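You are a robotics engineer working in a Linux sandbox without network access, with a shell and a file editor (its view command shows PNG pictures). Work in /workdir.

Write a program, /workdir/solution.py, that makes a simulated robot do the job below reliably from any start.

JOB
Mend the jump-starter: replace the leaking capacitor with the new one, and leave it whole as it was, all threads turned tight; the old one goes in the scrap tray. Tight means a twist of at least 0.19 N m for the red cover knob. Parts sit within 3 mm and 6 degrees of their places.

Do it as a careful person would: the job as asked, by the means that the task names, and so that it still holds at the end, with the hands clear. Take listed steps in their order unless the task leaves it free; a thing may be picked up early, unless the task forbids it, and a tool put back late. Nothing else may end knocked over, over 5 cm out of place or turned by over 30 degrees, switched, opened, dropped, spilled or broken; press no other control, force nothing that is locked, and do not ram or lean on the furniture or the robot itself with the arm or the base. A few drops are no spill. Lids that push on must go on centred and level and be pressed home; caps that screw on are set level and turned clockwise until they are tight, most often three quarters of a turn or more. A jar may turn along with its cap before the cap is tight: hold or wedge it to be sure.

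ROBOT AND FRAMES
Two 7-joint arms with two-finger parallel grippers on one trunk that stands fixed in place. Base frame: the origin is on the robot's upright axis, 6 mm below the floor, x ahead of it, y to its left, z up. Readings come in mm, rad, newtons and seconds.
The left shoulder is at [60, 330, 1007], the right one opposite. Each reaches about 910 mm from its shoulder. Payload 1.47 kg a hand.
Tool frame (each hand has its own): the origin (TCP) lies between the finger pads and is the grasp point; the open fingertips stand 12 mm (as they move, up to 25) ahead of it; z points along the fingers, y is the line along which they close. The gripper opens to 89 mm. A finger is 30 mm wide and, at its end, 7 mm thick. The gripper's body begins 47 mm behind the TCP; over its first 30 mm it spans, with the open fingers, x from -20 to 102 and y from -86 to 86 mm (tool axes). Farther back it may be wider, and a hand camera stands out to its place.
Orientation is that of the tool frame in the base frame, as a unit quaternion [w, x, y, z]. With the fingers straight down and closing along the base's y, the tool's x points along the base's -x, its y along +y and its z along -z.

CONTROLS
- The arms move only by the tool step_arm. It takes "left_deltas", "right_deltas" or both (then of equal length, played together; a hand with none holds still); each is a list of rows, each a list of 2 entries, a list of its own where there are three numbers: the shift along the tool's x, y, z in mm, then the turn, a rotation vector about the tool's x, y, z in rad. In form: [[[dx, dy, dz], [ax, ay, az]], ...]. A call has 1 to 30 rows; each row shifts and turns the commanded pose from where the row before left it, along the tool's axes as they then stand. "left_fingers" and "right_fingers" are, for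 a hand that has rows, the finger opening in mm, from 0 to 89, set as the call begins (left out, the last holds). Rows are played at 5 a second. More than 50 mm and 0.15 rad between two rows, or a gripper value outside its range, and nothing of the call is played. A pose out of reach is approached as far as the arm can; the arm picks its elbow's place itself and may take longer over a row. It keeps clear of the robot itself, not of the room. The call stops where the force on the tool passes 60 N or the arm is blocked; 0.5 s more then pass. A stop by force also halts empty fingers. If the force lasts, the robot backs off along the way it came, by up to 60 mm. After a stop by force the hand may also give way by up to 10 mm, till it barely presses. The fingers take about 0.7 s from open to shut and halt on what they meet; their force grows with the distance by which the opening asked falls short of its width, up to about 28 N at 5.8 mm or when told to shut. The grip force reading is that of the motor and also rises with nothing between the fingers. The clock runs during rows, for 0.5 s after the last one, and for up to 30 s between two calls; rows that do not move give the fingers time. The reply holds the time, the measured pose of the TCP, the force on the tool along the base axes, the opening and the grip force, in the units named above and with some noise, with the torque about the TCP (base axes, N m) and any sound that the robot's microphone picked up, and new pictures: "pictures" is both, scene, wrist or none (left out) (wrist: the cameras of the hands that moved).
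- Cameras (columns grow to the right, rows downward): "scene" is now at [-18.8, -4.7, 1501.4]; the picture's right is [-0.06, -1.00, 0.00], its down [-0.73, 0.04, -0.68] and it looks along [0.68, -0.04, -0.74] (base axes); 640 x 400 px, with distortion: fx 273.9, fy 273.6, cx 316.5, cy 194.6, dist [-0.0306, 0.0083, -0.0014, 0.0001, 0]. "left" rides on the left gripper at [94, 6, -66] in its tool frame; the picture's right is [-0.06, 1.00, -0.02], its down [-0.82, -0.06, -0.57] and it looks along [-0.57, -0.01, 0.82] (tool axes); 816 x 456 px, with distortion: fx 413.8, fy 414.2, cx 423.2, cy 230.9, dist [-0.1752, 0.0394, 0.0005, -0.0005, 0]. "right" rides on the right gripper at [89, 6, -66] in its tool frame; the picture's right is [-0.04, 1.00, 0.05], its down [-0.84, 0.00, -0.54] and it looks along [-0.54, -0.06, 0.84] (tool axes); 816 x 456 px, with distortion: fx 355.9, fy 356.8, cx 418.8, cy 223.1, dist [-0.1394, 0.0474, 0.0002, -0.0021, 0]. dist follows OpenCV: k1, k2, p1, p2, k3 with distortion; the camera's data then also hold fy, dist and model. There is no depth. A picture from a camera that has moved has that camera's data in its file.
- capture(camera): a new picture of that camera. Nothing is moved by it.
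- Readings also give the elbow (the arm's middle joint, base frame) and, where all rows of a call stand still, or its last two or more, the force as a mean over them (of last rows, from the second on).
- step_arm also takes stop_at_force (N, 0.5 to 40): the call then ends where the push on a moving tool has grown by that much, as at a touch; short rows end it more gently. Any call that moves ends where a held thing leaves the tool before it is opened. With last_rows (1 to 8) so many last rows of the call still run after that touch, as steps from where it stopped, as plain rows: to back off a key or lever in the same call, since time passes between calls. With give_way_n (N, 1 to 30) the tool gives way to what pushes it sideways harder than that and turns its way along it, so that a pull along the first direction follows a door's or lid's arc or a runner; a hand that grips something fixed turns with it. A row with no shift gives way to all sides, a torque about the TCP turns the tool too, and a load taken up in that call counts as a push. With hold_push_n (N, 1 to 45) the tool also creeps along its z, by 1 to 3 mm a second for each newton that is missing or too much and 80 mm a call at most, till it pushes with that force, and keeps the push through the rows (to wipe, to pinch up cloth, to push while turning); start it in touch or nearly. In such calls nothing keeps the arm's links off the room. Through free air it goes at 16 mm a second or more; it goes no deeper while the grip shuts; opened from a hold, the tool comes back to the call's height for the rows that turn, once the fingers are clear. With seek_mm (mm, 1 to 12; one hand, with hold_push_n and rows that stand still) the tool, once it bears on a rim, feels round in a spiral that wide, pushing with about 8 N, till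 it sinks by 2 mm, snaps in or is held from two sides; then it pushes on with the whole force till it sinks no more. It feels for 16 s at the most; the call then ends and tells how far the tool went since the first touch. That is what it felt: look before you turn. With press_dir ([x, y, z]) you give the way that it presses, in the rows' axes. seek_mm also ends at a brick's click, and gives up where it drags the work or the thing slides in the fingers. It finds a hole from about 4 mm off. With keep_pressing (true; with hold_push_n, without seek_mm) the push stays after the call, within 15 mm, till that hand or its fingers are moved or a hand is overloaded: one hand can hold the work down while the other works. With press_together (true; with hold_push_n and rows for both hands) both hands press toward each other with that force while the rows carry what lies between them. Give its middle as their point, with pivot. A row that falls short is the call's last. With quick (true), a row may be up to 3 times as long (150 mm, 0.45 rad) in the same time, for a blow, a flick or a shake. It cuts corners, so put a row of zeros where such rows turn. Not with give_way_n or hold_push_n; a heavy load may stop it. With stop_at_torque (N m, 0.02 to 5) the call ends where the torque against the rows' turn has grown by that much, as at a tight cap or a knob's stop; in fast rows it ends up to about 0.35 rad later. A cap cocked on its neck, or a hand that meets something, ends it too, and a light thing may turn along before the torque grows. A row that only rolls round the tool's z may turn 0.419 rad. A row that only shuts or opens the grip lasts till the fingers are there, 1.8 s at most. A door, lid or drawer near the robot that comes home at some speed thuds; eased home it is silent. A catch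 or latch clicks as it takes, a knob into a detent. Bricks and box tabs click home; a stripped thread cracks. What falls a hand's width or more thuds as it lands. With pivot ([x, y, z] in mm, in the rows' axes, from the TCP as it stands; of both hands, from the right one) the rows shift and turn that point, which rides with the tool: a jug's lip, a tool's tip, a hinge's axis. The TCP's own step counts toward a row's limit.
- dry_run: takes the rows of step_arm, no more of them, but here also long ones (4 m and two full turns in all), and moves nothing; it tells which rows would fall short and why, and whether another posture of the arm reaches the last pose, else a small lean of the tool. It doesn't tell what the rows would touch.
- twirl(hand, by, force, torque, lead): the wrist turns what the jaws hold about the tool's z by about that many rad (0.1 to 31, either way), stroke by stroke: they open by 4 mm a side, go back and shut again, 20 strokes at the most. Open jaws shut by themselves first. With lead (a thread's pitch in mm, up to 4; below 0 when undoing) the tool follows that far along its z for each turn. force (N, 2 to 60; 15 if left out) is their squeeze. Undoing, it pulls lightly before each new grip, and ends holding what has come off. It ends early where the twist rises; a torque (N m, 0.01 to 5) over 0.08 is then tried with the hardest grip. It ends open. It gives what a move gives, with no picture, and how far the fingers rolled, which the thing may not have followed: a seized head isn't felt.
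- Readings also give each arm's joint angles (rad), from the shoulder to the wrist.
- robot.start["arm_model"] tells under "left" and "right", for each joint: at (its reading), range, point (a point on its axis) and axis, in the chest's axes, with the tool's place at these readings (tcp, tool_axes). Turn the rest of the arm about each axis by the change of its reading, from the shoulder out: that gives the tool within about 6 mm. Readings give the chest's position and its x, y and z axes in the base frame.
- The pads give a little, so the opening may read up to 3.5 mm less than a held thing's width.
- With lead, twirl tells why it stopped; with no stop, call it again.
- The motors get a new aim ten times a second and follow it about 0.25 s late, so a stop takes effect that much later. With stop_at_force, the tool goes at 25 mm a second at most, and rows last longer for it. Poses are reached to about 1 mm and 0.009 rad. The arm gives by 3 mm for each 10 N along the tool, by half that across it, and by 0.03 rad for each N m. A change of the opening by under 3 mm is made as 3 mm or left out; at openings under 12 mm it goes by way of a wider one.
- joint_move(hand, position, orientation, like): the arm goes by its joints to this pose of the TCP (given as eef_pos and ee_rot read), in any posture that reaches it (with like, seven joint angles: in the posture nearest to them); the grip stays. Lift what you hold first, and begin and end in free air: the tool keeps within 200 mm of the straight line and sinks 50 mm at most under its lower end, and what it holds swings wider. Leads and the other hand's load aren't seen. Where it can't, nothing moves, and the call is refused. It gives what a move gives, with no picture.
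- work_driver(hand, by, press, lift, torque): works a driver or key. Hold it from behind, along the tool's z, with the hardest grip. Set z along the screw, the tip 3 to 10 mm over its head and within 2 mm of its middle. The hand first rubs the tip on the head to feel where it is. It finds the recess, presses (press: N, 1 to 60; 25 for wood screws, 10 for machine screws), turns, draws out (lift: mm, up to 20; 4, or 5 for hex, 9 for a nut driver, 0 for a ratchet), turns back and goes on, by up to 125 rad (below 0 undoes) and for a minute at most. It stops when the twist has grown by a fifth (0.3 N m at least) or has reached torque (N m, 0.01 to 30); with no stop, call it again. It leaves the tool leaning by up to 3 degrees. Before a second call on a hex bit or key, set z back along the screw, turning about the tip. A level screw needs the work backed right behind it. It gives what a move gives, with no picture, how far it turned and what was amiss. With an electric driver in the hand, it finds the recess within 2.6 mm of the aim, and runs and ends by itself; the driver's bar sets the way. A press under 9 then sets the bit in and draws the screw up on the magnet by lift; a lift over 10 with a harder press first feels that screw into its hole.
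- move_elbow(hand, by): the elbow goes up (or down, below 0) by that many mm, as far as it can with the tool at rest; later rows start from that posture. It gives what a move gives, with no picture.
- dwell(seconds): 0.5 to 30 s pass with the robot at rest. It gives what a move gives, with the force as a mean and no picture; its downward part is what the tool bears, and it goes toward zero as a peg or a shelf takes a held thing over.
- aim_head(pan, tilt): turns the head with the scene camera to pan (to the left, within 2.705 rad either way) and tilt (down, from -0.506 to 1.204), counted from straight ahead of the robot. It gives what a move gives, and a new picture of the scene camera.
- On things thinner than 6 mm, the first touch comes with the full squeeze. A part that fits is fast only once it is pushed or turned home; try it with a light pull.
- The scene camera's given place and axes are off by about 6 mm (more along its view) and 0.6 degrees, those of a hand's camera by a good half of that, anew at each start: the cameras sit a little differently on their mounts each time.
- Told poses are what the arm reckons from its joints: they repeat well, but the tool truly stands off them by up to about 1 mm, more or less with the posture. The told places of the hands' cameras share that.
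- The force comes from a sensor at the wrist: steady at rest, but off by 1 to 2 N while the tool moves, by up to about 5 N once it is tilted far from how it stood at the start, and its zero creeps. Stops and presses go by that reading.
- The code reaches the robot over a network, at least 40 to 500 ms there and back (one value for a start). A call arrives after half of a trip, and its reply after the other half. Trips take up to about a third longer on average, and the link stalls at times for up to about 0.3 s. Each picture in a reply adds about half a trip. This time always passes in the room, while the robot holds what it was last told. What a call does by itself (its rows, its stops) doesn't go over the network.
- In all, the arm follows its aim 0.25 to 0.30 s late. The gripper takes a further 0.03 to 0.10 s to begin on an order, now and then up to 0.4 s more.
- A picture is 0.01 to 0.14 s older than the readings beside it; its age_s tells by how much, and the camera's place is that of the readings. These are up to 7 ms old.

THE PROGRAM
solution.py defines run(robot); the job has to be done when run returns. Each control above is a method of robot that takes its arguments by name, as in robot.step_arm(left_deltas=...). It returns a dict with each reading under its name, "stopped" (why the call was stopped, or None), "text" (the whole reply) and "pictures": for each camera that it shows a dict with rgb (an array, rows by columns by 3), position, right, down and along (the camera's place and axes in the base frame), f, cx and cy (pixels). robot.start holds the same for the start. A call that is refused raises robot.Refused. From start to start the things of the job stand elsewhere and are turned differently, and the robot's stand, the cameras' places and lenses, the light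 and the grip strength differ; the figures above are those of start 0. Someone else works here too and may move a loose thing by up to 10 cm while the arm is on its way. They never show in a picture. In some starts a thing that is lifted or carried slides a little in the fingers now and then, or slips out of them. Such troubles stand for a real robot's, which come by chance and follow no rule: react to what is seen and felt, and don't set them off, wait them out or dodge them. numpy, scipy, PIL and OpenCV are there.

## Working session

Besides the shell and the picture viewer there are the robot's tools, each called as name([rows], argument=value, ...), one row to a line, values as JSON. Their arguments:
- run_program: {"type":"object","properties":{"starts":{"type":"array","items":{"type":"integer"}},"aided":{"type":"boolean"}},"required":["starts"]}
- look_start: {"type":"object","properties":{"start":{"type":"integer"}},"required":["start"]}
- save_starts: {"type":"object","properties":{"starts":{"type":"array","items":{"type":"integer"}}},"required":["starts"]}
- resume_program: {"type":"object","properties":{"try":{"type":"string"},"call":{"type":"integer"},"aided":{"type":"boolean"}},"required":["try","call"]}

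Start 0 reads:
clock: 0.0
left_eef_pos: [350.0, 175.6, 1104.4]
left_ee_rot: [0.0, 0.0, 1.0, 0.0]
left_wrist_force: [0.0, 0.0, -0.1]
left_ft_torque: [0.0, 0.01, 0.0]
left_finger_gap: 88.7
left_finger_force: 0.1
left_joint angles: [0.895, -0.525, -0.291, 2.11, -0.145, 1.539, -2.496]
left_elbow: [7.1, 420.0, 1286.0]
right_eef_pos: [429.6, -171.5, 1038.9]
right_ee_rot: [0.0, 0.0, 1.0, 0.0]
right_wrist_force: [0.1, -0.1, 0.0]
right_ft_torque: [0.0, 0.01, 0.0]
right_finger_gap: 88.7
right_finger_force: 0.1
right_joint angles: [1.152, -0.335, -0.644, 2.098, -0.204, 1.319, -2.555]
right_elbow: [65.9, -394.8, 1298.0]
chest position: [0.0, -0.1, 1007.1]
chest axes: [[1.0, -0.0002, 0.0], [0.0002, 1.0, 0.0], [0.0, 0.0, 1.0]]
head pan, tilt: [-0.058, 0.826]
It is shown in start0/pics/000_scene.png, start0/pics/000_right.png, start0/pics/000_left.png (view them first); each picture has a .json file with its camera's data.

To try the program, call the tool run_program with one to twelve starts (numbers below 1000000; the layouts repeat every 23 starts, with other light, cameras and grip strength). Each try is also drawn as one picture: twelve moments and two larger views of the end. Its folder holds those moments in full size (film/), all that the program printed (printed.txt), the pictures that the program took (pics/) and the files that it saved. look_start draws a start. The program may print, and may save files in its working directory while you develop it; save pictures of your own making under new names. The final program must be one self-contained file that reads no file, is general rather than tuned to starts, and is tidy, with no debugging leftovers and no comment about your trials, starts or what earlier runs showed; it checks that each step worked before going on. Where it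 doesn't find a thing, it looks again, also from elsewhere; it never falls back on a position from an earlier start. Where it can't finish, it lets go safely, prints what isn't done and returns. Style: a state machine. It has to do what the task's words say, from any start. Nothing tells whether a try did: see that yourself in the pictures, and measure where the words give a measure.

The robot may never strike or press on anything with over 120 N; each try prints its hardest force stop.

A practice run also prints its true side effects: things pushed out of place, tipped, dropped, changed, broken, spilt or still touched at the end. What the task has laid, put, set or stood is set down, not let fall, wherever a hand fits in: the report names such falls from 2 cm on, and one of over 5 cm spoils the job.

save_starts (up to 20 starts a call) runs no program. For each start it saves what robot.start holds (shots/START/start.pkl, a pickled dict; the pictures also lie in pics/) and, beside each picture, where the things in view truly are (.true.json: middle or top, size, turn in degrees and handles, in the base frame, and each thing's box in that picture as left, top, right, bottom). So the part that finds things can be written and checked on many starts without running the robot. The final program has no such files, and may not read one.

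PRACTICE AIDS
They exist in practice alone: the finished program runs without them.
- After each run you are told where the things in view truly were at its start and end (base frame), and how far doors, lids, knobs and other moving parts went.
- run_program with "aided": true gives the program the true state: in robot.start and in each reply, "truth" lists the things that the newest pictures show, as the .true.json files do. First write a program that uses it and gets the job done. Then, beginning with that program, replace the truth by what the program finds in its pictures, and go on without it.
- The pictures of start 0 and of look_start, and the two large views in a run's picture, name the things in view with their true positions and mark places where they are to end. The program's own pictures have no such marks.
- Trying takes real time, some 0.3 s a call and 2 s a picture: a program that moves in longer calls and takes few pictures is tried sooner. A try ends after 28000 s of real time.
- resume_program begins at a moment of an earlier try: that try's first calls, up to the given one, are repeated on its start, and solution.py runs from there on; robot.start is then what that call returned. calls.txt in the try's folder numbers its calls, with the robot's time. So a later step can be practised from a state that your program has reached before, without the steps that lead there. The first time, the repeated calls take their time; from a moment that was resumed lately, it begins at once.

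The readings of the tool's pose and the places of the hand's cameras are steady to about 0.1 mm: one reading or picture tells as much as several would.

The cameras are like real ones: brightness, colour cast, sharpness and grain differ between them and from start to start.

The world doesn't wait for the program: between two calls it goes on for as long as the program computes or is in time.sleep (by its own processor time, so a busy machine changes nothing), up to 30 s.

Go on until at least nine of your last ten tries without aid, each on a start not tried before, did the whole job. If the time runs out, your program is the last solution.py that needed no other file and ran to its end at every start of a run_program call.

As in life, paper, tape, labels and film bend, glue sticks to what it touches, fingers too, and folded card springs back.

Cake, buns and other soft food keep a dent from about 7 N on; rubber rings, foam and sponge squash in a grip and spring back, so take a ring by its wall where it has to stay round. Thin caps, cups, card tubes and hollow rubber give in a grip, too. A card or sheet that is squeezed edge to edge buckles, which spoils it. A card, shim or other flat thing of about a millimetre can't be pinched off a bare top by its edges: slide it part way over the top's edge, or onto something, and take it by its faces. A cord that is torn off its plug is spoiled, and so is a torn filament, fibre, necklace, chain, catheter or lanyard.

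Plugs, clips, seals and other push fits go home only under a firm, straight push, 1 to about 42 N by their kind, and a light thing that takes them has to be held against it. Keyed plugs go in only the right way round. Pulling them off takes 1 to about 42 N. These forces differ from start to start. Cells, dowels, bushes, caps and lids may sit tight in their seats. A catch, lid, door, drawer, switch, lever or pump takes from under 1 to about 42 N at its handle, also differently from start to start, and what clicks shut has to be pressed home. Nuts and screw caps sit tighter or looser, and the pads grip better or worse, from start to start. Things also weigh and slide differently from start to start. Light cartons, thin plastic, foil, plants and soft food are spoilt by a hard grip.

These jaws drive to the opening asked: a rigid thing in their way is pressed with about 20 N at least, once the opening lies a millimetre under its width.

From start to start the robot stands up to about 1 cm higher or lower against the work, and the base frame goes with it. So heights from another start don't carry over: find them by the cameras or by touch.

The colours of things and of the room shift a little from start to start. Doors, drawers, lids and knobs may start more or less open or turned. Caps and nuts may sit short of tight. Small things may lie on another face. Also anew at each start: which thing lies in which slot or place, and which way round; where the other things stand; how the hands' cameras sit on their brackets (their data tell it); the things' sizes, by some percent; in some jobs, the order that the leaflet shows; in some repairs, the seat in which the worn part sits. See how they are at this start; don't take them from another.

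```bash
cd /workdir; ls -laR . | head -50; cat start0/pics/*.json; nproc; free -g; python3 -c "import cv2, scipy, numpy, sys; print(cv2.__version__, scipy.__version__, numpy.__version__, sys.version)"
```

```text
.:
total 16
drwxr-xr-x  4 agent agent 4096 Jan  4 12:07 .
drwxr-xr-x 22 root  root  4096 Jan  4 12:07 ..
drwxr-xr-x  2 agent agent 4096 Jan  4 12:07 pics
drwxr-xr-x  3 agent agent 4096 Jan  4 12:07 start0

./pics:
total 8
drwxr-xr-x 2 agent agent 4096 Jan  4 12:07 .
drwxr-xr-x 4 agent agent 4096 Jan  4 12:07 ..

./start0:
total 12
drwxr-xr-x 3 agent agent 4096 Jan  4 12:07 .
drwxr-xr-x 4 agent agent 4096 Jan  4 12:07 ..
drwxr-xr-x 2 agent agent 4096 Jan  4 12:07 pics

./start0/pics:
total 1184
drwxr-xr-x 2 agent agent   4096 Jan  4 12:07 .
drwxr-xr-x 3 agent agent   4096 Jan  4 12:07 ..
-rw-r--r-- 1 agent agent    274 Jan  1  1970 000_left.json
-rw-r--r-- 1 agent agent 386982 Jan  1  1970 000_left.png
-rw-r--r-- 1 agent agent    278 Jan  1  1970 000_right.json
-rw-r--r-- 1 agent agent 480239 Jan  1  1970 000_right.png
-rw-r--r-- 1 agent agent    274 Jan  1  1970 000_scene.json
-rw-r--r-- 1 agent agent 316026 Jan  1  1970 000_scene.png
{"position": [256.3, 181.8, 1169.7], "right": [0.0588, 0.998, 0.0227], "down": [0.8202, -0.0614, 0.5688], "along": [0.569, -0.0149, -0.8222], "f": 413.8, "cx": 423.2, "cy": 230.9, "fy": 414.2, "dist": [-0.1752, 0.0394, 0.0005, -0.0005, 0], "model": "radial", "age_s": 0.105}{"position": [341.1, -166.7, 1106.0], "right": [0.0391, 0.9978, -0.0529], "down": [0.8397, -0.0042, 0.5429], "along": [0.5415, -0.0656, -0.8382], "f": 355.9, "cx": 418.8, "cy": 223.1, "fy": 356.8, "dist": [-0.1394, 0.0474, 0.0002, -0.0021, 0], "model": "radial", "age_s": 0.126}{"position": [-18.8, -4.7, 1501.4], "right": [-0.057, -0.9984, 0.0], "down": [-0.7341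, 0.0419, -0.6777], "along": [0.6766, -0.0386, -0.7353], "f": 273.9, "cx": 316.5, "cy": 194.6, "fy": 273.6, "dist": [-0.0306, 0.0083, -0.0014, 0.0001, 0], "model": "radial", "age_s": 0.127}2
               total        used        free      shared  buff/cache   available
Mem:               3           0           3           0           0           3
Swap:              0           0           0
4.12.0 1.16.1 2.3.5 3.13.15 (main, Aug  5 2026, 12:25:43) [GCC 15.3.0]
```

View /workdir/start0/pics/000_scene.png

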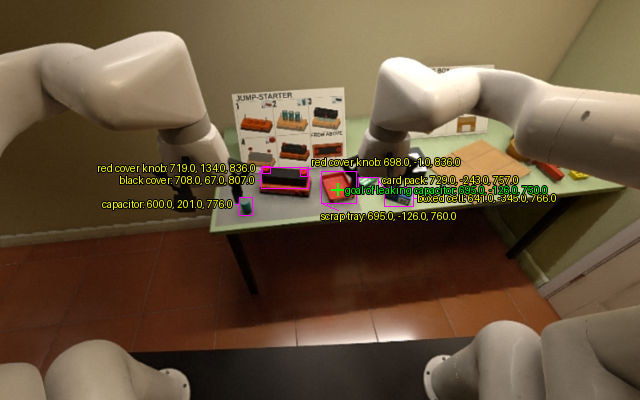

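View /workdir/start0/pics/000_right.png

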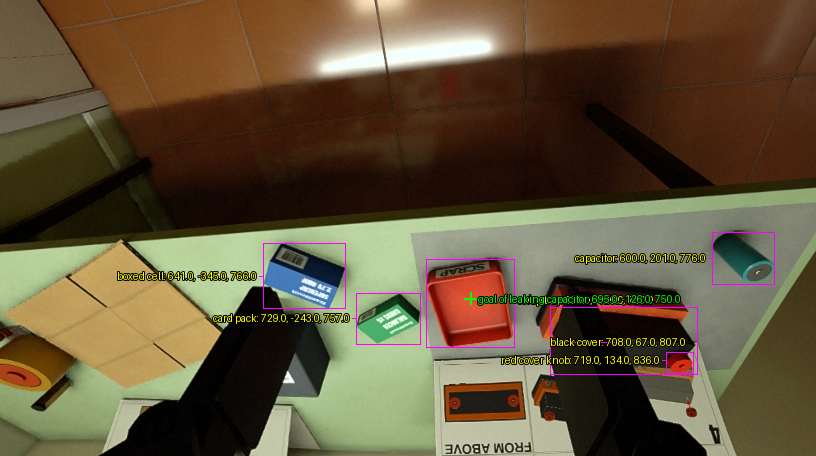

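View /workdir/start0/pics/000_left.png

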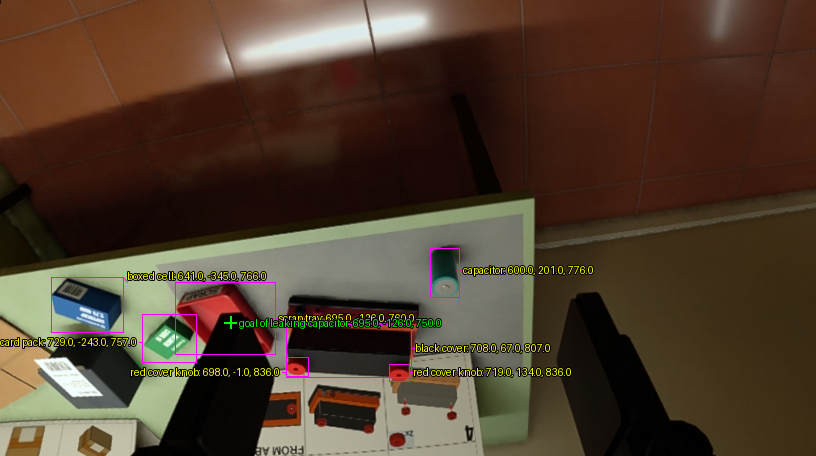

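save_starts(starts=[0,1,2,3,4,5,6,7,8,9,10,11])

```text
shots/0: start.pkl, pics/000_scene.true.json, pics/000_right.true.json, pics/000_left.true.json
shots/1: start.pkl, pics/000_scene.true.json, pics/000_right.true.json, pics/000_left.true.json
shots/2: start.pkl, pics/000_scene.true.json, pics/000_right.true.json, pics/000_left.true.json
shots/3: start.pkl, pics/000_scene.true.json, pics/000_right.true.json, pics/000_left.true.json
shots/4: start.pkl, pics/000_scene.true.json, pics/000_right.true.json, pics/000_left.true.json
shots/5: start.pkl, pics/000_scene.true.json, pics/000_right.true.json, pics/000_left.true.json
shots/6: start.pkl, pics/000_scene.true.json, pics/000_right.true.json, pics/000_left.true.json
shots/7: start.pkl, pics/000_scene.true.json, pics/000_right.true.json, pics/000_left.true.json
shots/8: start.pkl, pics/000_scene.true.json, pics/000_right.true.json, pics/000_left.true.json
shots/9: start.pkl, pics/000_scene.true.json, pics/000_right.true.json, pics/000_left.true.json
shots/10: start.pkl, pics/000_scene.true.json, pics/000_right.true.json, pics/000_left.true.json
shots/11: start.pkl, pics/000_scene.true.json, pics/000_right.true.json, pics/000_left.true.json
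```

```bash
cd /workdir; ls shots/0 shots/0/pics; cat shots/0/pics/000_scene.true.json; echo; python3 -c "
import pickle
d=pickle.load(open('shots/0/start.pkl','rb'))
for k,v in d.items():
    if k=='pictures':
        for c,p in v.items():
            print(c,{a:(b if a!='rgb' else b.shape) for a,b in p.items()})
    else: print(k,':',v)
"
```

```text
shots/0:
pics
start.pkl

shots/0/pics:
000_left.json
000_left.png
000_left.true.json
000_right.json
000_right.png
000_right.true.json
000_scene.json
000_scene.png
000_scene.true.json
{"time_s": 0.0, "things": [{"name": "capacitor", "centre": [600.0, 201.0, 776.0], "size": [33.0, 33.0, 61.0], "yaw": 130.0, "tilt": 0, "foot_top_z": [746.0, 807.0], "box": [239, 197, 252, 215]}, {"name": "black cover", "centre": [708.0, 67.0, 807.0], "size": [163.0, 49.0, 43.0], "yaw": -99.0, "tilt": 0, "foot_top_z": [786.0, 829.0], "box": [261, 167, 308, 188]}, {"name": "red cover knob", "centre": [719.0, 134.0, 836.0], "size": [27.0, 27.0, 14.0], "yaw": -99.0, "tilt": 0, "foot_top_z": [829.0, 843.0], "box": [262, 166, 270, 173]}, {"name": "red cover knob", "centre": [698.0, -1.0, 836.0], "size": [27.0, 27.0, 14.0], "yaw": -99.0, "tilt": 0, "foot_top_z": [829.0, 843.0], "box": [300, 169, 307, 176]}, {"name": "jump scrap", "top": [695.0, -126.0, 750.0], "size": [91.0, 124.0], "yaw": -77.0}, {"name": "boxed cell", "centre": [641.0, -345.0, 766.0], "size": [90.0, 43.0, 40.0], "yaw": -117.0, "tilt": 0, "foot_top_z": [746.0, 786.0], "box": [384, 187, 413, 206]}, {"name": "scrap tray", "centre": [695.0, -126.0, 760.0], "size": [97.0, 130.0, 29.0], "yaw": -77.0, "tilt": 0, "foot_top_z": [746.0, 775.0], "box": [321, 171, 356, 203]}, {"name": "card pack", "centre": [729.0, -243.0, 757.0], "size": [80.0, 46.0, 22.0], "yaw": -54.0, "tilt": 0, "foot_top_z":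 [746.0, 769.0], "box": [358, 177, 378, 190]}]}
stopped : None
text : clock: 0.0
left_eef_pos: [350.0, 175.6, 1104.4]
left_ee_rot: [0.0, 0.0, 1.0, 0.0]
left_wrist_force: [0.0, 0.0, -0.1]
left_ft_torque: [0.0, 0.01, 0.0]
left_finger_gap: 88.7
left_finger_force: 0.1
left_joint angles: [0.895, -0.525, -0.291, 2.11, -0.145, 1.539, -2.496]
left_elbow: [7.1, 420.0, 1286.0]
right_eef_pos: [429.6, -171.5, 1038.9]
right_ee_rot: [0.0, 0.0, 1.0, 0.0]
right_wrist_force: [0.1, -0.1, 0.0]
right_ft_torque: [0.0, 0.01, 0.0]
right_finger_gap: 88.7
right_finger_force: 0.1
right_joint angles: [1.152, -0.335, -0.644, 2.098, -0.204, 1.319, -2.555]
right_elbow: [65.9, -394.8, 1298.0]
chest position: [0.0, -0.1, 1007.1]
chest axes: [[1.0, -0.0002, 0.0], [0.0002, 1.0, 0.0], [0.0, 0.0, 1.0]]
head pan, tilt: [-0.058, 0.826]
clock : 0.0
left_eef_pos : [350.0, 175.6, 1104.4]
left_ee_rot : [0.0, 0.0, 1.0, 0.0]
left_wrist_force : [0.0, 0.0, -0.1]
left_ft_torque : [0.0, 0.01, 0.0]
left_finger_gap : 88.7
left_finger_force : 0.1
left_joint angles : [0.895, -0.525, -0.291, 2.11, -0.145, 1.539, -2.496]
left_elbow : [7.1, 420.0, 1286.0]
right_eef_pos : [429.6, -171.5, 1038.9]
right_ee_rot : [0.0, 0.0, 1.0, 0.0]
right_wrist_force : [0.1, -0.1, 0.0]
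right_ft_torque : [0.0, 0.01, 0.0]
right_finger_gap : 88.7
right_finger_force : 0.1
right_joint angles : [1.152, -0.335, -0.644, 2.098, -0.204, 1.319, -2.555]
right_elbow : [65.9, -394.8, 1298.0]
chest position : [0.0, -0.1, 1007.1]
chest axes : [[1.0, -0.0002, 0.0], [0.0002, 1.0, 0.0], [0.0, 0.0, 1.0]]
head pan, tilt : [-0.058, 0.826]
scene {'position': array([ -18.8,   -4.7, 1501.4]), 'right': array([-0.057 , -0.9984,  0.    ]), 'down': array([-0.7341,  0.0419, -0.6777]), 'along': array([ 0.6766, -0.0386, -0.7353]), 'f': 273.9, 'cx': 316.5, 'cy': 194.6, 'fy': 273.6, 'dist': array([-0.0306,  0.0083, -0.0014,  0.0001,  0.    ]), 'model': 'radial', 'age_s': 0.127, 'rgb': (400, 640, 3)}
right {'position': array([ 341.1, -166.7, 1106. ]), 'right': array([ 0.0391,  0.9978, -0.0529]), 'down': array([ 0.8397, -0.0042,  0.5429]), 'along': array([ 0.5415, -0.0656, -0.8382]), 'f': 355.9, 'cx': 418.8, 'cy': 223.1, 'fy': 356.8, 'dist': array([-0.1394,  0.0474,  0.0002, -0.0021,  0.    ]), 'model': 'radial', 'age_s': 0.126, 'rgb': (456, 816, 3)}
left {'position': array([ 256.3,  181.8, 1169.7]), 'right': array([0.0588, 0.998 , 0.0227]), 'down': array([ 0.8202, -0.0614,  0.5688]), 'along': array([ 0.569 , -0.0149, -0.8222]), 'f': 413.8, 'cx': 423.2, 'cy': 230.9, 'fy': 414.2, 'dist': array([-0.1752,  0.0394,  0.0005, -0.0005,  0.    ]), 'model': 'radial', 'age_s': 0.105, 'rgb': (456, 816, 3)}
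arm_model : {'left': {'at': [0.89535, -0.52552, -0.29182, 2.1101, -0.14434, 1.53851, -2.49565], 'range': [[-3.05433, 3.05433], [-2.02458, 2.05949], [-3.05433, 3.05433], [-0.05236, 3.15905], [-3.05433, 3.05433], [-1.65806, 3.10669], [-3.05433, 3.05433]], 'point': [[60.0, 330.0, 0.0], [60.0, 330.0, 0.0], [-31.9, 444.7, 253.5], [7.1, 420.2, 278.7], [289.2, 221.6, 344.4], [289.2, 221.6, 344.4], [349.9, 175.9, 247.4]], 'axis': [[0.0, 0.0, -1.0], [0.7804, 0.6253, 0.0], [0.3136, -0.3914, -0.8651], [0.5918, 0.7931, -0.1443], [-0.7983, 0.6015, 0.0321], [0.6018, 0.7987, -0.0006], [0.0002, 0.0006, 1.0]], 'slides': [False, False, False, False, False, False, False], 'tcp': [349.8, 175.8, 97.6], 'tool_axes': [[-1.0, -0.0003, 0.0002], [-0.0003, 1.0, -0.0006], [-0.0002, -0.0006, -1.0]]}, 'right': {'at': [1.15192, -0.33458, -0.6442, 2.09841, -0.2049, 1.31964, -2.55516], 'range': [[-3.05433, 3.05433], [-2.02458, 2.05949], [-3.05433, 3.05433], [-0.05236, 3.15905], [-3.05433, 3.05433], [-1.65806, 3.10669], [-3.05433, 3.05433]], 'point': [[60.0, -330.0, 0.0], [60.0, -330.0, 0.0], [20.9, -417.9, 276.7], [65.8, -394.5, 290.5], [366.5, -213.6, 278.9], [366.5, -213.6, 278.9], [429.8, -171.5, 181.8]], 'axis': [[0.0, 0.0, 1.0], [-0.9135, 0.4068, 0.0], [-0.1336, -0.3, 0.9445], [-0.4997, 0.8434, 0.1972], [0.8067, 0.5361, -0.2487], [-0.5535, 0.8329, 0.0002], [-0.0002, 0.0, -1.0]], 'slides': [False, False, False, False, False, False, False], 'tcp': [429.8, -171.5, 32.0], 'tool_axes': [[-1.0, 0.0, 0.0002], [0.0, 1.0, 0.0], [-0.0002, 0.0, -1.0]]}}
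```

save_starts(starts=[12,13,14,15,16,17,18,19,20,21,22])

```text
shots/12: start.pkl, pics/000_scene.true.json, pics/000_right.true.json, pics/000_left.true.json
shots/13: start.pkl, pics/000_scene.true.json, pics/000_right.true.json, pics/000_left.true.json
shots/14: start.pkl, pics/000_scene.true.json, pics/000_right.true.json, pics/000_left.true.json
shots/15: start.pkl, pics/000_scene.true.json, pics/000_right.true.json, pics/000_left.true.json
shots/16: start.pkl, pics/000_scene.true.json, pics/000_right.true.json, pics/000_left.true.json
shots/17: start.pkl, pics/000_scene.true.json, pics/000_right.true.json, pics/000_left.true.json
shots/18: start.pkl, pics/000_scene.true.json, pics/000_right.true.json, pics/000_left.true.json
shots/19: start.pkl, pics/000_scene.true.json, pics/000_right.true.json, pics/000_left.true.json
shots/20: start.pkl, pics/000_scene.true.json, pics/000_right.true.json, pics/000_left.true.json
shots/21: start.pkl, pics/000_scene.true.json, pics/000_right.true.json, pics/000_left.true.json
shots/22: start.pkl, pics/000_scene.true.json, pics/000_right.true.json, pics/000_left.true.json
```

```bash
cd /workdir; cat > lst.py <<'E'
import json,pickle,sys,glob
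for s in range(23):
    T={}
    for c in ['scene','left','right']:
        try: j=json.load(open(f'shots/{s}/pics/000_{c}.true.json'))
        except: continue
        for t in j['things']:
            T[(t['name'],tuple(t.get('centre',t.get('top'))))]=t
    d=pickle.load(open(f'shots/{s}/start.pkl','rb'))
    print('==',s,d['left_eef_pos'],d['right_eef_pos'],d['left_ee_rot'],d['right_ee_rot'],d['head pan, tilt'])
    for k,t in sorted(T.items()):
        print('   ',k[0],k[1],t['size'],t['yaw'],t.get('tilt'),t.get('foot_top_z'), {a:b for a,b in t.items() if a not in('name','centre','top','size','yaw','tilt','foot_top_z','box')} or '')
E
python3 lst.py
```

```text
== 0 [350.0, 175.6, 1104.4] [429.6, -171.5, 1038.9] [0.0, 0.0, 1.0, 0.0] [0.0, 0.0, 1.0, 0.0] [-0.058, 0.826]
    black cover (708.0, 67.0, 807.0) [163.0, 49.0, 43.0] -99.0 0 [786.0, 829.0] 
    boxed cell (641.0, -345.0, 766.0) [90.0, 43.0, 40.0] -117.0 0 [746.0, 786.0] 
    capacitor (600.0, 201.0, 776.0) [33.0, 33.0, 61.0] 130.0 0 [746.0, 807.0] 
    card pack (729.0, -243.0, 757.0) [80.0, 46.0, 22.0] -54.0 0 [746.0, 769.0] 
    jump scrap (695.0, -126.0, 750.0) [91.0, 124.0] -77.0 None None 
    red cover knob (698.0, -1.0, 836.0) [27.0, 27.0, 14.0] -99.0 0 [829.0, 843.0] 
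    red cover knob (719.0, 134.0, 836.0) [27.0, 27.0, 14.0] -99.0 0 [829.0, 843.0] 
    scrap tray (695.0, -126.0, 760.0) [97.0, 130.0, 29.0] -77.0 0 [746.0, 775.0] 
== 1 [468.4, 255.7, 1000.4] [441.9, -138.1, 1053.6] [-0.001, 0.0, 1.0, 0.0] [0.0, 0.0, 1.0, 0.0] [0.302, 0.749]
    black cover (703.0, 151.0, 801.0) [159.0, 48.0, 42.0] -76.0 0 [780.0, 822.0] 
    boxed cell (605.0, -167.0, 758.0) [86.0, 41.0, 35.0] -76.0 0 [741.0, 776.0] 
    capacitor (804.0, 196.0, 770.0) [32.0, 32.0, 59.0] 20.0 0 [741.0, 800.0] 
    card pack (739.0, -158.0, 753.0) [77.0, 44.0, 24.0] -132.0 0 [741.0, 764.0] 
    jump scrap (689.0, -44.0, 744.0) [91.0, 122.0] -73.0 None None 
    jump-starter case (702.0, 151.0, 786.0) [181.0, 83.0, 90.0] -76.0 0 [741.0, 831.0] 
    red cover knob (687.0, 216.0, 829.0) [26.0, 26.0, 14.0] -76.0 0 [822.0, 836.0] 
    red cover knob (720.0, 86.0, 829.0) [26.0, 26.0, 14.0] -76.0 0 [822.0, 836.0] 
    scrap tray (689.0, -44.0, 755.0) [96.0, 128.0, 28.0] -73.0 0 [741.0, 769.0] 
    shipping label (733.0, -331.0, 816.0) [70.0, 100.0, 0.0] -85.0 0 [815.0, 817.0] 
== 2 [442.5, 136.8, 1028.7] [463.6, -222.5, 985.0] [0.0, 0.0, 1.0, 0.0] [0.0, 0.001, 1.0, 0.0] [0.014, 0.869]
    black cover (643.0, 9.0, 794.0) [160.0, 48.0, 42.0] -89.0 0 [773.0, 815.0] 
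    boxed cell (567.0, -319.0, 753.0) [90.0, 43.0, 38.0] -93.0 0 [734.0, 772.0] 
    capacitor (552.0, 8.0, 763.0) [33.0, 33.0, 60.0] -42.0 0 [734.0, 793.0] 
    card pack (692.0, -362.0, 746.0) [72.0, 42.0, 25.0] -128.0 0 [734.0, 759.0] 
    jump scrap (624.0, -173.0, 737.0) [92.0, 120.0] -81.0 None None 
    jump-starter case (642.0, 9.0, 779.0) [183.0, 84.0, 91.0] -89.0 0 [734.0, 825.0] 
    label feeder (680.0, -493.0, 771.0) [120.0, 118.0, 75.0] -90.0 0 [734.0, 809.0] 
    red cover knob (641.0, 76.0, 822.0) [26.0, 26.0, 14.0] -89.0 0 [815.0, 829.0] 
    red cover knob (644.0, -58.0, 822.0) [26.0, 26.0, 14.0] -89.0 0 [815.0, 829.0] 
    scrap tray (624.0, -173.0, 748.0) [98.0, 126.0, 29.0] -81.0 0 [734.0, 762.0] 
    shipping label (647.0, -494.0, 809.0) [70.0, 100.0, 0.0] -90.0 0 [808.0, 809.0] 
== 3 [555.3, 350.9, 987.7] [524.5, -52.4, 1043.9] [-0.001, 0.001, 1.0, 0.0] [0.001, -0.001, 1.0, 0.001] [0.155, 0.822]
    black cover (672.0, 149.0, 797.0) [161.0, 49.0, 43.0] -98.0 0 [775.0, 818.0] 
    boxed cell (629.0, -161.0, 755.0) [90.0, 43.0, 38.0] -114.0 0 [736.0, 774.0] 
    capacitor (772.0, 218.0, 766.0) [33.0, 33.0, 60.0] -94.0 0 [736.0, 796.0] 
    card pack (715.0, -199.0, 747.0) [74.0, 43.0, 22.0] -92.0 0 [736.0, 758.0] 
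    jump scrap (664.0, -12.0, 740.0) [88.0, 120.0] -97.0 None None 
    jump-starter case (671.0, 149.0, 782.0) [184.0, 84.0, 92.0] -98.0 0 [736.0, 828.0] 
    label feeder (730.0, -330.0, 773.0) [120.0, 118.0, 75.0] -88.0 0 [736.0, 811.0] 
    red cover knob (663.0, 82.0, 825.0) [26.0, 26.0, 14.0] -98.0 0 [818.0, 832.0] 
    red cover knob (682.0, 216.0, 825.0) [26.0, 26.0, 14.0] -98.0 0 [818.0, 832.0] 
    scrap tray (664.0, -12.0, 750.0) [93.0, 126.0, 29.0] -97.0 0 [736.0, 765.0] 
    shipping label (697.0, -331.0, 811.0) [70.0, 100.0, 0.0] -88.0 0 [810.0, 812.0] 
== 4 [425.6, 182.6, 1044.0] [380.1, -95.5, 1086.3] [0.0, 0.0, 1.0, 0.0] [0.0, 0.001, 1.0, 0.0] [0.019, 0.812]
    black cover (707.0, 45.0, 814.0) [174.0, 53.0, 46.0] -85.0 0 [791.0, 837.0] 
    boxed cell (589.0, -259.0, 767.0) [81.0, 38.0, 38.0] -130.0 0 [748.0, 786.0] 
    capacitor (691.0, 232.0, 781.0) [35.0, 35.0, 65.0] -123.0 0 [748.0, 813.0] 
    jump scrap (652.0, -130.0, 752.0) [90.0, 121.0] -86.0 None None 
    jump-starter case (706.0, 44.0, 798.0) [198.0, 91.0, 99.0] -85.0 0 [748.0, 847.0] 
    red cover knob (701.0, 117.0, 844.0) [28.0, 28.0, 15.0] -85.0 0 [837.0, 852.0] 
    red cover knob (714.0, -28.0, 844.0) [28.0, 28.0, 15.0] -85.0 0 [837.0, 852.0] 
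    scrap tray (652.0, -130.0, 763.0) [95.0, 127.0, 28.0] -86.0 0 [748.0, 777.0] 
== 5 [413.7, 207.7, 1040.3] [365.9, -140.0, 1084.2] [0.0, 0.0, 1.0, 0.0] [0.0, 0.0, 1.0, -0.001] [-0.133, 0.618]
    black cover (696.0, 73.0, 797.0) [159.0, 48.0, 42.0] -79.0 0 [776.0, 818.0] 
    capacitor (806.0, 149.0, 767.0) [32.0, 32.0, 59.0] 135.0 0 [737.0, 796.0] 
    jump scrap (688.0, -146.0, 741.0) [93.0, 122.0] -72.0 None None 
    jump-starter case (695.0, 73.0, 782.0) [181.0, 83.0, 90.0] -79.0 0 [737.0, 827.0] 
    red cover knob (683.0, 138.0, 825.0) [26.0, 26.0, 14.0] -79.0 0 [818.0, 832.0] 
    red cover knob (710.0, 8.0, 825.0) [26.0, 26.0, 14.0] -79.0 0 [818.0, 832.0] 
== 6 [503.2, 302.4, 1002.1] [458.5, -64.6, 1020.3] [0.0, 0.0, 1.0, -0.002] [0.0, 0.0, 1.0, 0.0] [0.042, 0.867]
    black cover (673.0, 135.0, 802.0) [166.0, 50.0, 44.0] -84.0 0 [780.0, 824.0] 
    boxed cell (617.0, -276.0, 782.0) [84.0, 40.0, 35.0] -75.0 90 [740.0, 824.0] 
    capacitor (572.0, 260.0, 771.0) [34.0, 34.0, 62.0] -103.0 0 [740.0, 802.0] 
    card pack (727.0, -180.0, 751.0) [73.0, 42.0, 23.0] -42.0 0 [740.0, 763.0] 
    jump scrap (694.0, -31.0, 744.0) [93.0, 118.0] -85.0 None None 
    jump-starter case (672.0, 135.0, 787.0) [189.0, 87.0, 94.0] -84.0 0 [740.0, 834.0] 
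    red cover knob (665.0, 204.0, 831.0) [27.0, 27.0, 14.0] -84.0 0 [824.0, 839.0] 
    red cover knob (680.0, 66.0, 831.0) [27.0, 27.0, 14.0] -84.0 0 [824.0, 839.0] 
    scrap tray (694.0, -31.0, 754.0) [99.0, 124.0, 28.0] -85.0 0 [740.0, 768.0] 
== 7 [418.9, 196.6, 1020.8] [437.7, -228.3, 1091.7] [0.0, 0.0, 1.0, 0.0] [0.0, 0.0, 1.0, 0.0] [-0.316, 0.838]
    black cover (668.0, -33.0, 799.0) [181.0, 55.0, 48.0] -87.0 0 [775.0, 823.0] 
    boxed cell (564.0, -391.0, 775.0) [89.0, 42.0, 38.0] -20.0 90 [731.0, 820.0] 
    capacitor (664.0, 132.0, 765.0) [37.0, 37.0, 67.0] -129.0 0 [731.0, 798.0] 
    jump scrap (641.0, -224.0, 735.0) [88.0, 118.0] -104.0 None None 
    jump-starter case (667.0, -33.0, 782.0) [206.0, 95.0, 103.0] -87.0 0 [731.0, 834.0] 
    red cover knob (664.0, 43.0, 831.0) [29.0, 29.0, 16.0] -87.0 0 [823.0, 839.0] 
    red cover knob (672.0, -109.0, 831.0) [29.0, 29.0, 16.0] -87.0 0 [823.0, 839.0] 
    scrap tray (641.0, -224.0, 746.0) [94.0, 124.0, 29.0] -104.0 0 [731.0, 760.0] 
== 8 [367.7, 134.0, 1085.3] [408.1, -217.8, 1070.8] [0.0, 0.001, 1.0, 0.0] [0.0, 0.0, 1.0, 0.0] [-0.087, 0.831]
    black cover (685.0, -15.0, 802.0) [178.0, 54.0, 47.0] -87.0 0 [778.0, 826.0] 
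    boxed cell (585.0, -338.0, 755.0) [80.0, 38.0, 39.0] -60.0 0 [735.0, 774.0] 
    capacitor (638.0, 137.0, 768.0) [36.0, 36.0, 66.0] 163.0 0 [735.0, 801.0] 
    card pack (692.0, -347.0, 748.0) [77.0, 44.0, 25.0] -130.0 0 [735.0, 760.0] 
    jump scrap (659.0, -205.0, 739.0) [92.0, 123.0] -90.0 None None 
    red cover knob (681.0, 59.0, 833.0) [29.0, 29.0, 16.0] -87.0 0 [826.0, 841.0] 
    red cover knob (690.0, -90.0, 833.0) [29.0, 29.0, 16.0] -87.0 0 [826.0, 841.0] 
    scrap tray (659.0, -205.0, 749.0) [98.0, 129.0, 29.0] -90.0 0 [735.0, 764.0] 
== 9 [439.4, 242.9, 1018.7] [431.2, -168.8, 1064.7] [0.0, 0.0, 1.0, 0.0] [0.0, 0.0, 1.0, 0.0] [0.028, 0.822]
    black cover (687.0, 66.0, 800.0) [163.0, 49.0, 43.0] -93.0 0 [778.0, 821.0] 
    boxed cell (642.0, -298.0, 757.0) [78.0, 37.0, 39.0] -88.0 90 [738.0, 776.0] 
    capacitor (599.0, 8.0, 769.0) [33.0, 33.0, 61.0] -50.0 0 [738.0, 799.0] 
    card pack (726.0, -276.0, 751.0) [72.0, 42.0, 25.0] -70.0 0 [738.0, 763.0] 
    jump scrap (673.0, -103.0, 742.0) [92.0, 116.0] -103.0 None None 
    jump-starter case (687.0, 66.0, 785.0) [186.0, 85.0, 93.0] -93.0 0 [738.0, 831.0] 
    red cover knob (684.0, -2.0, 828.0) [27.0, 27.0, 14.0] -93.0 0 [821.0, 835.0] 
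    red cover knob (691.0, 135.0, 828.0) [27.0, 27.0, 14.0] -93.0 0 [821.0, 835.0] 
    scrap tray (673.0, -103.0, 753.0) [98.0, 121.0, 30.0] -103.0 0 [738.0, 768.0] 
== 10 [489.7, 444.9, 1084.5] [387.8, -52.4, 1060.0] [0.0, 0.0, 1.0, 0.0] [0.0, 0.0, 1.0, 0.001] [0.148, 0.843]
    black cover (655.0, 210.0, 813.0) [173.0, 52.0, 46.0] -90.0 0 [790.0, 836.0] 
    boxed cell (614.0, -202.0, 766.0) [79.0, 38.0, 36.0] -107.0 0 [748.0, 784.0] 
    capacitor (548.0, 247.0, 780.0) [35.0, 35.0, 64.0] 80.0 0 [748.0, 812.0] 
    card pack (699.0, -130.0, 760.0) [76.0, 44.0, 24.0] -43.0 0 [748.0, 772.0] 
    jump scrap (658.0, 29.0, 752.0) [87.0, 121.0] -93.0 None None 
    jump-starter case (654.0, 210.0, 797.0) [197.0, 90.0, 98.0] -90.0 0 [748.0, 846.0] 
    red cover knob (654.0, 283.0, 844.0) [28.0, 28.0, 15.0] -90.0 0 [836.0, 851.0] 
    red cover knob (655.0, 138.0, 844.0) [28.0, 28.0, 15.0] -90.0 0 [836.0, 851.0] 
    scrap tray (658.0, 29.0, 762.0) [93.0, 127.0, 28.0] -93.0 0 [748.0, 776.0] 
== 11 [432.4, 164.8, 1071.7] [414.5, -205.6, 1093.6] [0.0, 0.0, 1.0, 0.0] [0.0, 0.0, 1.0, 0.0] [-0.016, 0.812]
    black cover (684.0, -5.0, 805.0) [184.0, 56.0, 49.0] -97.0 0 [780.0, 829.0] 
    boxed cell (598.0, -325.0, 755.0) [86.0, 41.0, 40.0] -109.0 0 [735.0, 775.0] 
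    capacitor (806.0, 21.0, 770.0) [37.0, 37.0, 68.0] 151.0 0 [735.0, 804.0] 
    card pack (676.0, -324.0, 748.0) [78.0, 45.0, 26.0] -111.0 0 [735.0, 761.0] 
    jump scrap (665.0, -179.0, 739.0) [91.0, 123.0] -94.0 None None 
    jump-starter case (683.0, -5.0, 788.0) [210.0, 96.0, 104.0] -97.0 0 [735.0, 840.0] 
    red cover knob (675.0, -81.0, 837.0) [30.0, 30.0, 16.0] -97.0 0 [829.0, 845.0] 
    red cover knob (693.0, 72.0, 837.0) [30.0, 30.0, 16.0] -97.0 0 [829.0, 845.0] 
    scrap tray (665.0, -179.0, 750.0) [97.0, 129.0, 29.0] -94.0 0 [735.0, 764.0] 
== 12 [459.5, 272.0, 1001.5] [434.0, -160.4, 1068.7] [0.002, 0.0, 1.0, -0.001] [0.0, 0.0, 1.0, 0.0] [-0.016, 0.829]
    black cover (718.0, 80.0, 810.0) [164.0, 50.0, 43.0] -93.0 0 [789.0, 832.0] 
    boxed cell (624.0, -249.0, 768.0) [82.0, 39.0, 38.0] -44.0 90 [749.0, 788.0] 
    capacitor (607.0, 190.0, 779.0) [33.0, 33.0, 61.0] 55.0 0 [749.0, 810.0] 
    card pack (737.0, -235.0, 760.0) [72.0, 42.0, 24.0] -107.0 0 [749.0, 772.0] 
    jump scrap (696.0, -100.0, 752.0) [90.0, 117.0] -93.0 None None 
    jump-starter case (717.0, 80.0, 795.0) [187.0, 86.0, 93.0] -93.0 0 [749.0, 842.0] 
    red cover knob (714.0, 11.0, 839.0) [27.0, 27.0, 14.0] -93.0 0 [832.0, 846.0] 
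    red cover knob (722.0, 148.0, 839.0) [27.0, 27.0, 14.0] -93.0 0 [832.0, 846.0] 
    scrap tray (696.0, -100.0, 763.0) [96.0, 123.0, 29.0] -93.0 0 [749.0, 778.0] 
== 13 [615.4, 232.5, 991.7] [424.6, -185.9, 1048.9] [0.0, 0.001, 1.0, 0.0] [0.0, -0.003, 1.0, -0.001] [-0.056, 0.808]
    black cover (697.0, -42.0, 800.0) [168.0, 51.0, 44.0] -92.0 0 [778.0, 822.0] 
    boxed cell (554.0, -399.0, 755.0) [85.0, 40.0, 36.0] -117.0 0 [737.0, 773.0] 
    capacitor (716.0, 144.0, 768.0) [34.0, 34.0, 63.0] 145.0 0 [737.0, 799.0] 
    card pack (684.0, -392.0, 749.0) [82.0, 47.0, 25.0] -133.0 0 [737.0, 762.0] 
    jump scrap (650.0, -211.0, 741.0) [90.0, 122.0] -95.0 None None 
    jump-starter case (696.0, -42.0, 785.0) [192.0, 88.0, 95.0] -92.0 0 [737.0, 832.0] 
    red cover knob (694.0, -113.0, 830.0) [27.0, 27.0, 15.0] -92.0 0 [822.0, 837.0] 
    red cover knob (700.0, 28.0, 830.0) [27.0, 27.0, 15.0] -92.0 0 [822.0, 837.0] 
    scrap tray (650.0, -211.0, 751.0) [96.0, 128.0, 28.0] -95.0 0 [737.0, 765.0] 
== 14 [430.1, 171.8, 1014.0] [459.0, -177.6, 984.8] [0.001, 0.0, 1.0, -0.001] [0.0, 0.0, 1.0, 0.0] [-0.103, 0.808]
    black cover (681.0, -24.0, 792.0) [164.0, 50.0, 43.0] -80.0 0 [770.0, 814.0] 
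    boxed cell (572.0, -403.0, 750.0) [80.0, 38.0, 39.0] -116.0 0 [730.0, 770.0] 
    capacitor (733.0, 165.0, 761.0) [33.0, 33.0, 61.0] -4.0 0 [730.0, 791.0] 
    card pack (653.0, -349.0, 742.0) [71.0, 41.0, 23.0] -70.0 0 [730.0, 753.0] 
    jump scrap (674.0, -221.0, 734.0) [92.0, 120.0] -112.0 None None 
    jump-starter case (680.0, -24.0, 777.0) [187.0, 86.0, 93.0] -80.0 0 [730.0, 824.0] 
    red cover knob (669.0, 44.0, 821.0) [27.0, 27.0, 14.0] -80.0 0 [814.0, 828.0] 
    red cover knob (693.0, -91.0, 821.0) [27.0, 27.0, 14.0] -80.0 0 [814.0, 828.0] 
    scrap tray (674.0, -221.0, 744.0) [98.0, 126.0, 28.0] -112.0 0 [730.0, 759.0] 
    shipping label (648.0, -517.0, 805.0) [70.0, 100.0, 0.0] -95.0 0 [805.0, 806.0] 
== 15 [490.4, 237.9, 985.6] [421.8, -191.3, 1050.5] [0.001, -0.001, 1.0, 0.0] [0.0, 0.0, 1.0, 0.0] [0.038, 0.843]
    black cover (662.0, 63.0, 793.0) [161.0, 49.0, 43.0] -100.0 0 [771.0, 814.0] 
    boxed cell (574.0, -337.0, 753.0) [90.0, 43.0, 39.0] -119.0 90 [732.0, 775.0] 
    capacitor (709.0, 239.0, 762.0) [33.0, 33.0, 60.0] 38.0 0 [732.0, 792.0] 
    card pack (683.0, -251.0, 744.0) [72.0, 42.0, 23.0] -73.0 0 [732.0, 755.0] 
    jump scrap (641.0, -124.0, 736.0) [87.0, 123.0] -67.0 None None 
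    jump-starter case (661.0, 63.0, 778.0) [183.0, 84.0, 91.0] -100.0 0 [732.0, 823.0] 
    red cover knob (650.0, -4.0, 821.0) [26.0, 26.0, 14.0] -100.0 0 [814.0, 828.0] 
    red cover knob (674.0, 129.0, 821.0) [26.0, 26.0, 14.0] -100.0 0 [814.0, 828.0] 
    scrap tray (641.0, -124.0, 747.0) [93.0, 129.0, 30.0] -67.0 0 [732.0, 762.0] 
    shipping label (688.0, -446.0, 807.0) [70.0, 100.0, 0.0] -86.0 0 [806.0, 808.0] 
== 16 [440.1, 142.8, 1026.8] [405.1, -224.4, 1066.7] [0.0, 0.0, 1.0, 0.0] [0.001, 0.0, 1.0, 0.0] [-0.005, 0.843]
    black cover (670.0, -12.0, 803.0) [172.0, 52.0, 46.0] -78.0 0 [780.0, 825.0] 
    boxed cell (553.0, -315.0, 757.0) [86.0, 41.0, 39.0] -68.0 0 [738.0, 776.0] 
    capacitor (559.0, 54.0, 770.0) [35.0, 35.0, 64.0] -144.0 0 [738.0, 802.0] 
    card pack (689.0, -328.0, 750.0) [74.0, 43.0, 25.0] -56.0 0 [738.0, 762.0] 
    jump scrap (648.0, -196.0, 742.0) [94.0, 119.0] -98.0 None None 
    jump-starter case (669.0, -12.0, 787.0) [196.0, 90.0, 98.0] -78.0 0 [738.0, 836.0] 
    red cover knob (654.0, 59.0, 833.0) [28.0, 28.0, 15.0] -78.0 0 [825.0, 840.0] 
    red cover knob (685.0, -82.0, 833.0) [28.0, 28.0, 15.0] -78.0 0 [825.0, 840.0] 
    scrap tray (648.0, -196.0, 753.0) [100.0, 125.0, 30.0] -98.0 0 [738.0, 767.0] 
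== 17 [376.2, 270.4, 1091.0] [484.5, -96.3, 1071.8] [0.0, 0.0, 1.0, 0.001] [0.0, 0.0, 1.0, 0.0] [0.143, 0.806]
    black cover (713.0, 121.0, 813.0) [176.0, 53.0, 47.0] -93.0 0 [790.0, 837.0] 
    boxed cell (658.0, -219.0, 787.0) [79.0, 38.0, 36.0] -93.0 90 [747.0, 827.0] 
    capacitor (586.0, 105.0, 780.0) [36.0, 36.0, 66.0] 139.0 0 [747.0, 813.0] 
    card pack (759.0, -236.0, 758.0) [76.0, 44.0, 22.0] -84.0 0 [747.0, 770.0] 
    jump scrap (717.0, -70.0, 751.0) [92.0, 123.0] -79.0 None None 
    jump-starter case (712.0, 121.0, 797.0) [201.0, 92.0, 100.0] -93.0 0 [747.0, 847.0] 
    red cover knob (709.0, 47.0, 844.0) [29.0, 29.0, 15.0] -93.0 0 [837.0, 852.0] 
    red cover knob (717.0, 195.0, 844.0) [29.0, 29.0, 15.0] -93.0 0 [837.0, 852.0] 
    scrap tray (717.0, -70.0, 761.0) [98.0, 129.0, 28.0] -79.0 0 [747.0, 776.0] 
== 18 [411.5, 211.1, 1033.8] [445.9, -124.8, 1022.4] [0.0, 0.001, 1.0, 0.0] [0.001, -0.001, 1.0, 0.001] [0.351, 0.646]
    black cover (692.0, 97.0, 815.0) [181.0, 55.0, 48.0] -96.0 0 [791.0, 839.0] 
    boxed cell (572.0, -254.0, 786.0) [79.0, 38.0, 38.0] 70.0 90 [746.0, 826.0] 
    capacitor (564.0, 39.0, 780.0) [37.0, 37.0, 67.0] 143.0 0 [746.0, 814.0] 
    card pack (667.0, -255.0, 759.0) [71.0, 41.0, 25.0] -99.0 0 [746.0, 771.0] 
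    jump scrap (667.0, -120.0, 750.0) [91.0, 121.0] -74.0 None None 
    jump-starter case (691.0, 98.0, 798.0) [207.0, 95.0, 103.0] -96.0 0 [746.0, 849.0] 
    red cover knob (684.0, 22.0, 847.0) [30.0, 30.0, 16.0] -96.0 0 [839.0, 854.0] 
    red cover knob (700.0, 173.0, 847.0) [30.0, 30.0, 16.0] -96.0 0 [839.0, 854.0] 
    scrap tray (667.0, -120.0, 760.0) [97.0, 127.0, 28.0] -74.0 0 [746.0, 775.0] 
    shipping label (671.0, -411.0, 821.0) [70.0, 100.0, 0.0] -89.0 0 [821.0, 822.0] 
== 19 [416.0, 203.7, 1044.5] [449.1, -112.8, 1047.4] [0.0, 0.0, 1.0, 0.0] [0.0, 0.0, 1.0, 0.0] [0.065, 0.803]
    black cover (689.0, 136.0, 809.0) [159.0, 48.0, 42.0] -93.0 0 [788.0, 830.0] 
    boxed cell (588.0, -211.0, 768.0) [86.0, 41.0, 37.0] -92.0 0 [749.0, 786.0] 
    capacitor (607.0, 80.0, 779.0) [32.0, 32.0, 59.0] -96.0 0 [749.0, 809.0] 
    card pack (728.0, -243.0, 760.0) [73.0, 42.0, 22.0] -50.0 0 [749.0, 772.0] 
    jump scrap (677.0, -83.0, 753.0) [94.0, 122.0] -79.0 None None 
    jump-starter case (688.0, 136.0, 795.0) [181.0, 83.0, 90.0] -93.0 0 [749.0, 840.0] 
    red cover knob (686.0, 69.0, 837.0) [26.0, 26.0, 14.0] -93.0 0 [830.0, 844.0] 
    red cover knob (693.0, 202.0, 837.0) [26.0, 26.0, 14.0] -93.0 0 [830.0, 844.0] 
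    scrap tray (677.0, -83.0, 764.0) [100.0, 128.0, 30.0] -79.0 0 [749.0, 779.0] 
    shipping label (716.0, -380.0, 824.0) [70.0, 100.0, 0.0] -84.0 0 [824.0, 825.0] 
== 20 [385.4, 257.5, 1106.2] [445.0, -124.8, 1050.3] [-0.001, -0.002, 1.0, -0.001] [-0.001, -0.001, 1.0, -0.001] [0.201, 0.833]
    black cover (693.0, 158.0, 811.0) [185.0, 56.0, 49.0] -90.0 0 [786.0, 835.0] 
    boxed cell (583.0, -204.0, 759.0) [90.0, 43.0, 36.0] -103.0 0 [741.0, 777.0] 
    capacitor (553.0, 125.0, 775.0) [38.0, 38.0, 69.0] 20.0 0 [741.0, 810.0] 
    card pack (669.0, -195.0, 753.0) [82.0, 47.0, 24.0] -99.0 0 [741.0, 765.0] 
    jump scrap (667.0, -47.0, 745.0) [90.0, 117.0] -87.0 None None 
    red cover knob (692.0, 81.0, 843.0) [30.0, 30.0, 16.0] -90.0 0 [835.0, 851.0] 
    red cover knob (693.0, 236.0, 843.0) [30.0, 30.0, 16.0] -90.0 0 [835.0, 851.0] 
    scrap tray (667.0, -47.0, 755.0) [96.0, 122.0, 29.0] -87.0 0 [741.0, 770.0] 
    shipping label (703.0, -363.0, 816.0) [70.0, 100.0, 0.0] -87.0 0 [815.0, 817.0] 
== 21 [494.3, 399.6, 1028.6] [461.8, -18.5, 1107.5] [0.0, 0.0, 1.0, 0.0] [0.0, -0.001, 1.0, 0.0] [0.124, 0.834]
    black cover (666.0, 186.0, 808.0) [166.0, 50.0, 44.0] -81.0 0 [786.0, 830.0] 
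    boxed cell (591.0, -242.0, 766.0) [88.0, 42.0, 35.0] -82.0 90 [745.0, 787.0] 
    capacitor (551.0, 212.0, 776.0) [34.0, 34.0, 62.0] 26.0 0 [745.0, 807.0] 
    jump scrap (653.0, 9.0, 749.0) [89.0, 123.0] -88.0 None None 
    jump-starter case (665.0, 186.0, 793.0) [190.0, 87.0, 95.0] -81.0 0 [745.0, 840.0] 
    red cover knob (655.0, 255.0, 837.0) [27.0, 27.0, 15.0] -81.0 0 [830.0, 844.0] 
    red cover knob (677.0, 117.0, 837.0) [27.0, 27.0, 15.0] -81.0 0 [830.0, 844.0] 
    scrap tray (653.0, 9.0, 760.0) [94.0, 129.0, 30.0] -88.0 0 [745.0, 775.0] 
== 22 [427.5, 178.3, 1069.6] [418.7, -196.2, 1035.6] [0.001, -0.002, 1.0, 0.001] [-0.001, 0.0, 1.0, 0.0] [-0.07, 0.833]
    black cover (661.0, -42.0, 818.0) [182.0, 55.0, 48.0] -89.0 0 [794.0, 842.0] 
    boxed cell (522.0, -430.0, 767.0) [90.0, 43.0, 35.0] -84.0 0 [750.0, 785.0] 
    capacitor (687.0, 97.0, 783.0) [37.0, 37.0, 68.0] 125.0 0 [750.0, 817.0] 
    card pack (665.0, -386.0, 761.0) [72.0, 42.0, 23.0] -73.0 0 [750.0, 773.0] 
    jump scrap (631.0, -257.0, 753.0) [93.0, 120.0] -103.0 None None 
    jump-starter case (660.0, -42.0, 801.0) [207.0, 95.0, 103.0] -89.0 0 [750.0, 853.0] 
    red cover knob (659.0, 34.0, 850.0) [30.0, 30.0, 16.0] -89.0 0 [842.0, 858.0] 
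    red cover knob (663.0, -118.0, 850.0) [30.0, 30.0, 16.0] -89.0 0 [842.0, 858.0] 
    scrap tray (631.0, -257.0, 763.0) [99.0, 126.0, 28.0] -103.0 0 [750.0, 777.0] 
```

```bash
cd /workdir; cat > mont.py <<'E'
import sys,cv2,numpy as np
def mont(files,out,cols=3,scale=1.0,crop=None,rot=False):
    ims=[]
    for f in files:
        im=cv2.imread(f) if isinstance(f,str) else f
        if crop: im=im[crop[1]:crop[3],crop[0]:crop[2]]
        if rot: im=im[::-1,::-1].copy()
        im=cv2.resize(im,None,fx=scale,fy=scale,interpolation=cv2.INTER_CUBIC if scale>1 else cv2.INTER_AREA)
        ims.append(im)
    h=max(i.shape[0] for i in ims); w=max(i.shape[1] for i in ims)
    rows=(len(ims)+cols-1)//cols
    M=np.zeros((rows*h,cols*w,3),np.uint8)
    for k,i in enumerate(ims):
        M[k//cols*h:k//cols*h+i.shape[0],k%cols*w:k%cols*w+i.shape[1]]=i
    cv2.imwrite(out,M)
E
python3 -c "
from mont import *
mont([f'shots/{s}/pics/000_scene.png' for s in range(1,13)],'/tmp/m.png',3,1.5,crop=(130,40,510,300))
"
```

```text
(no output)
```

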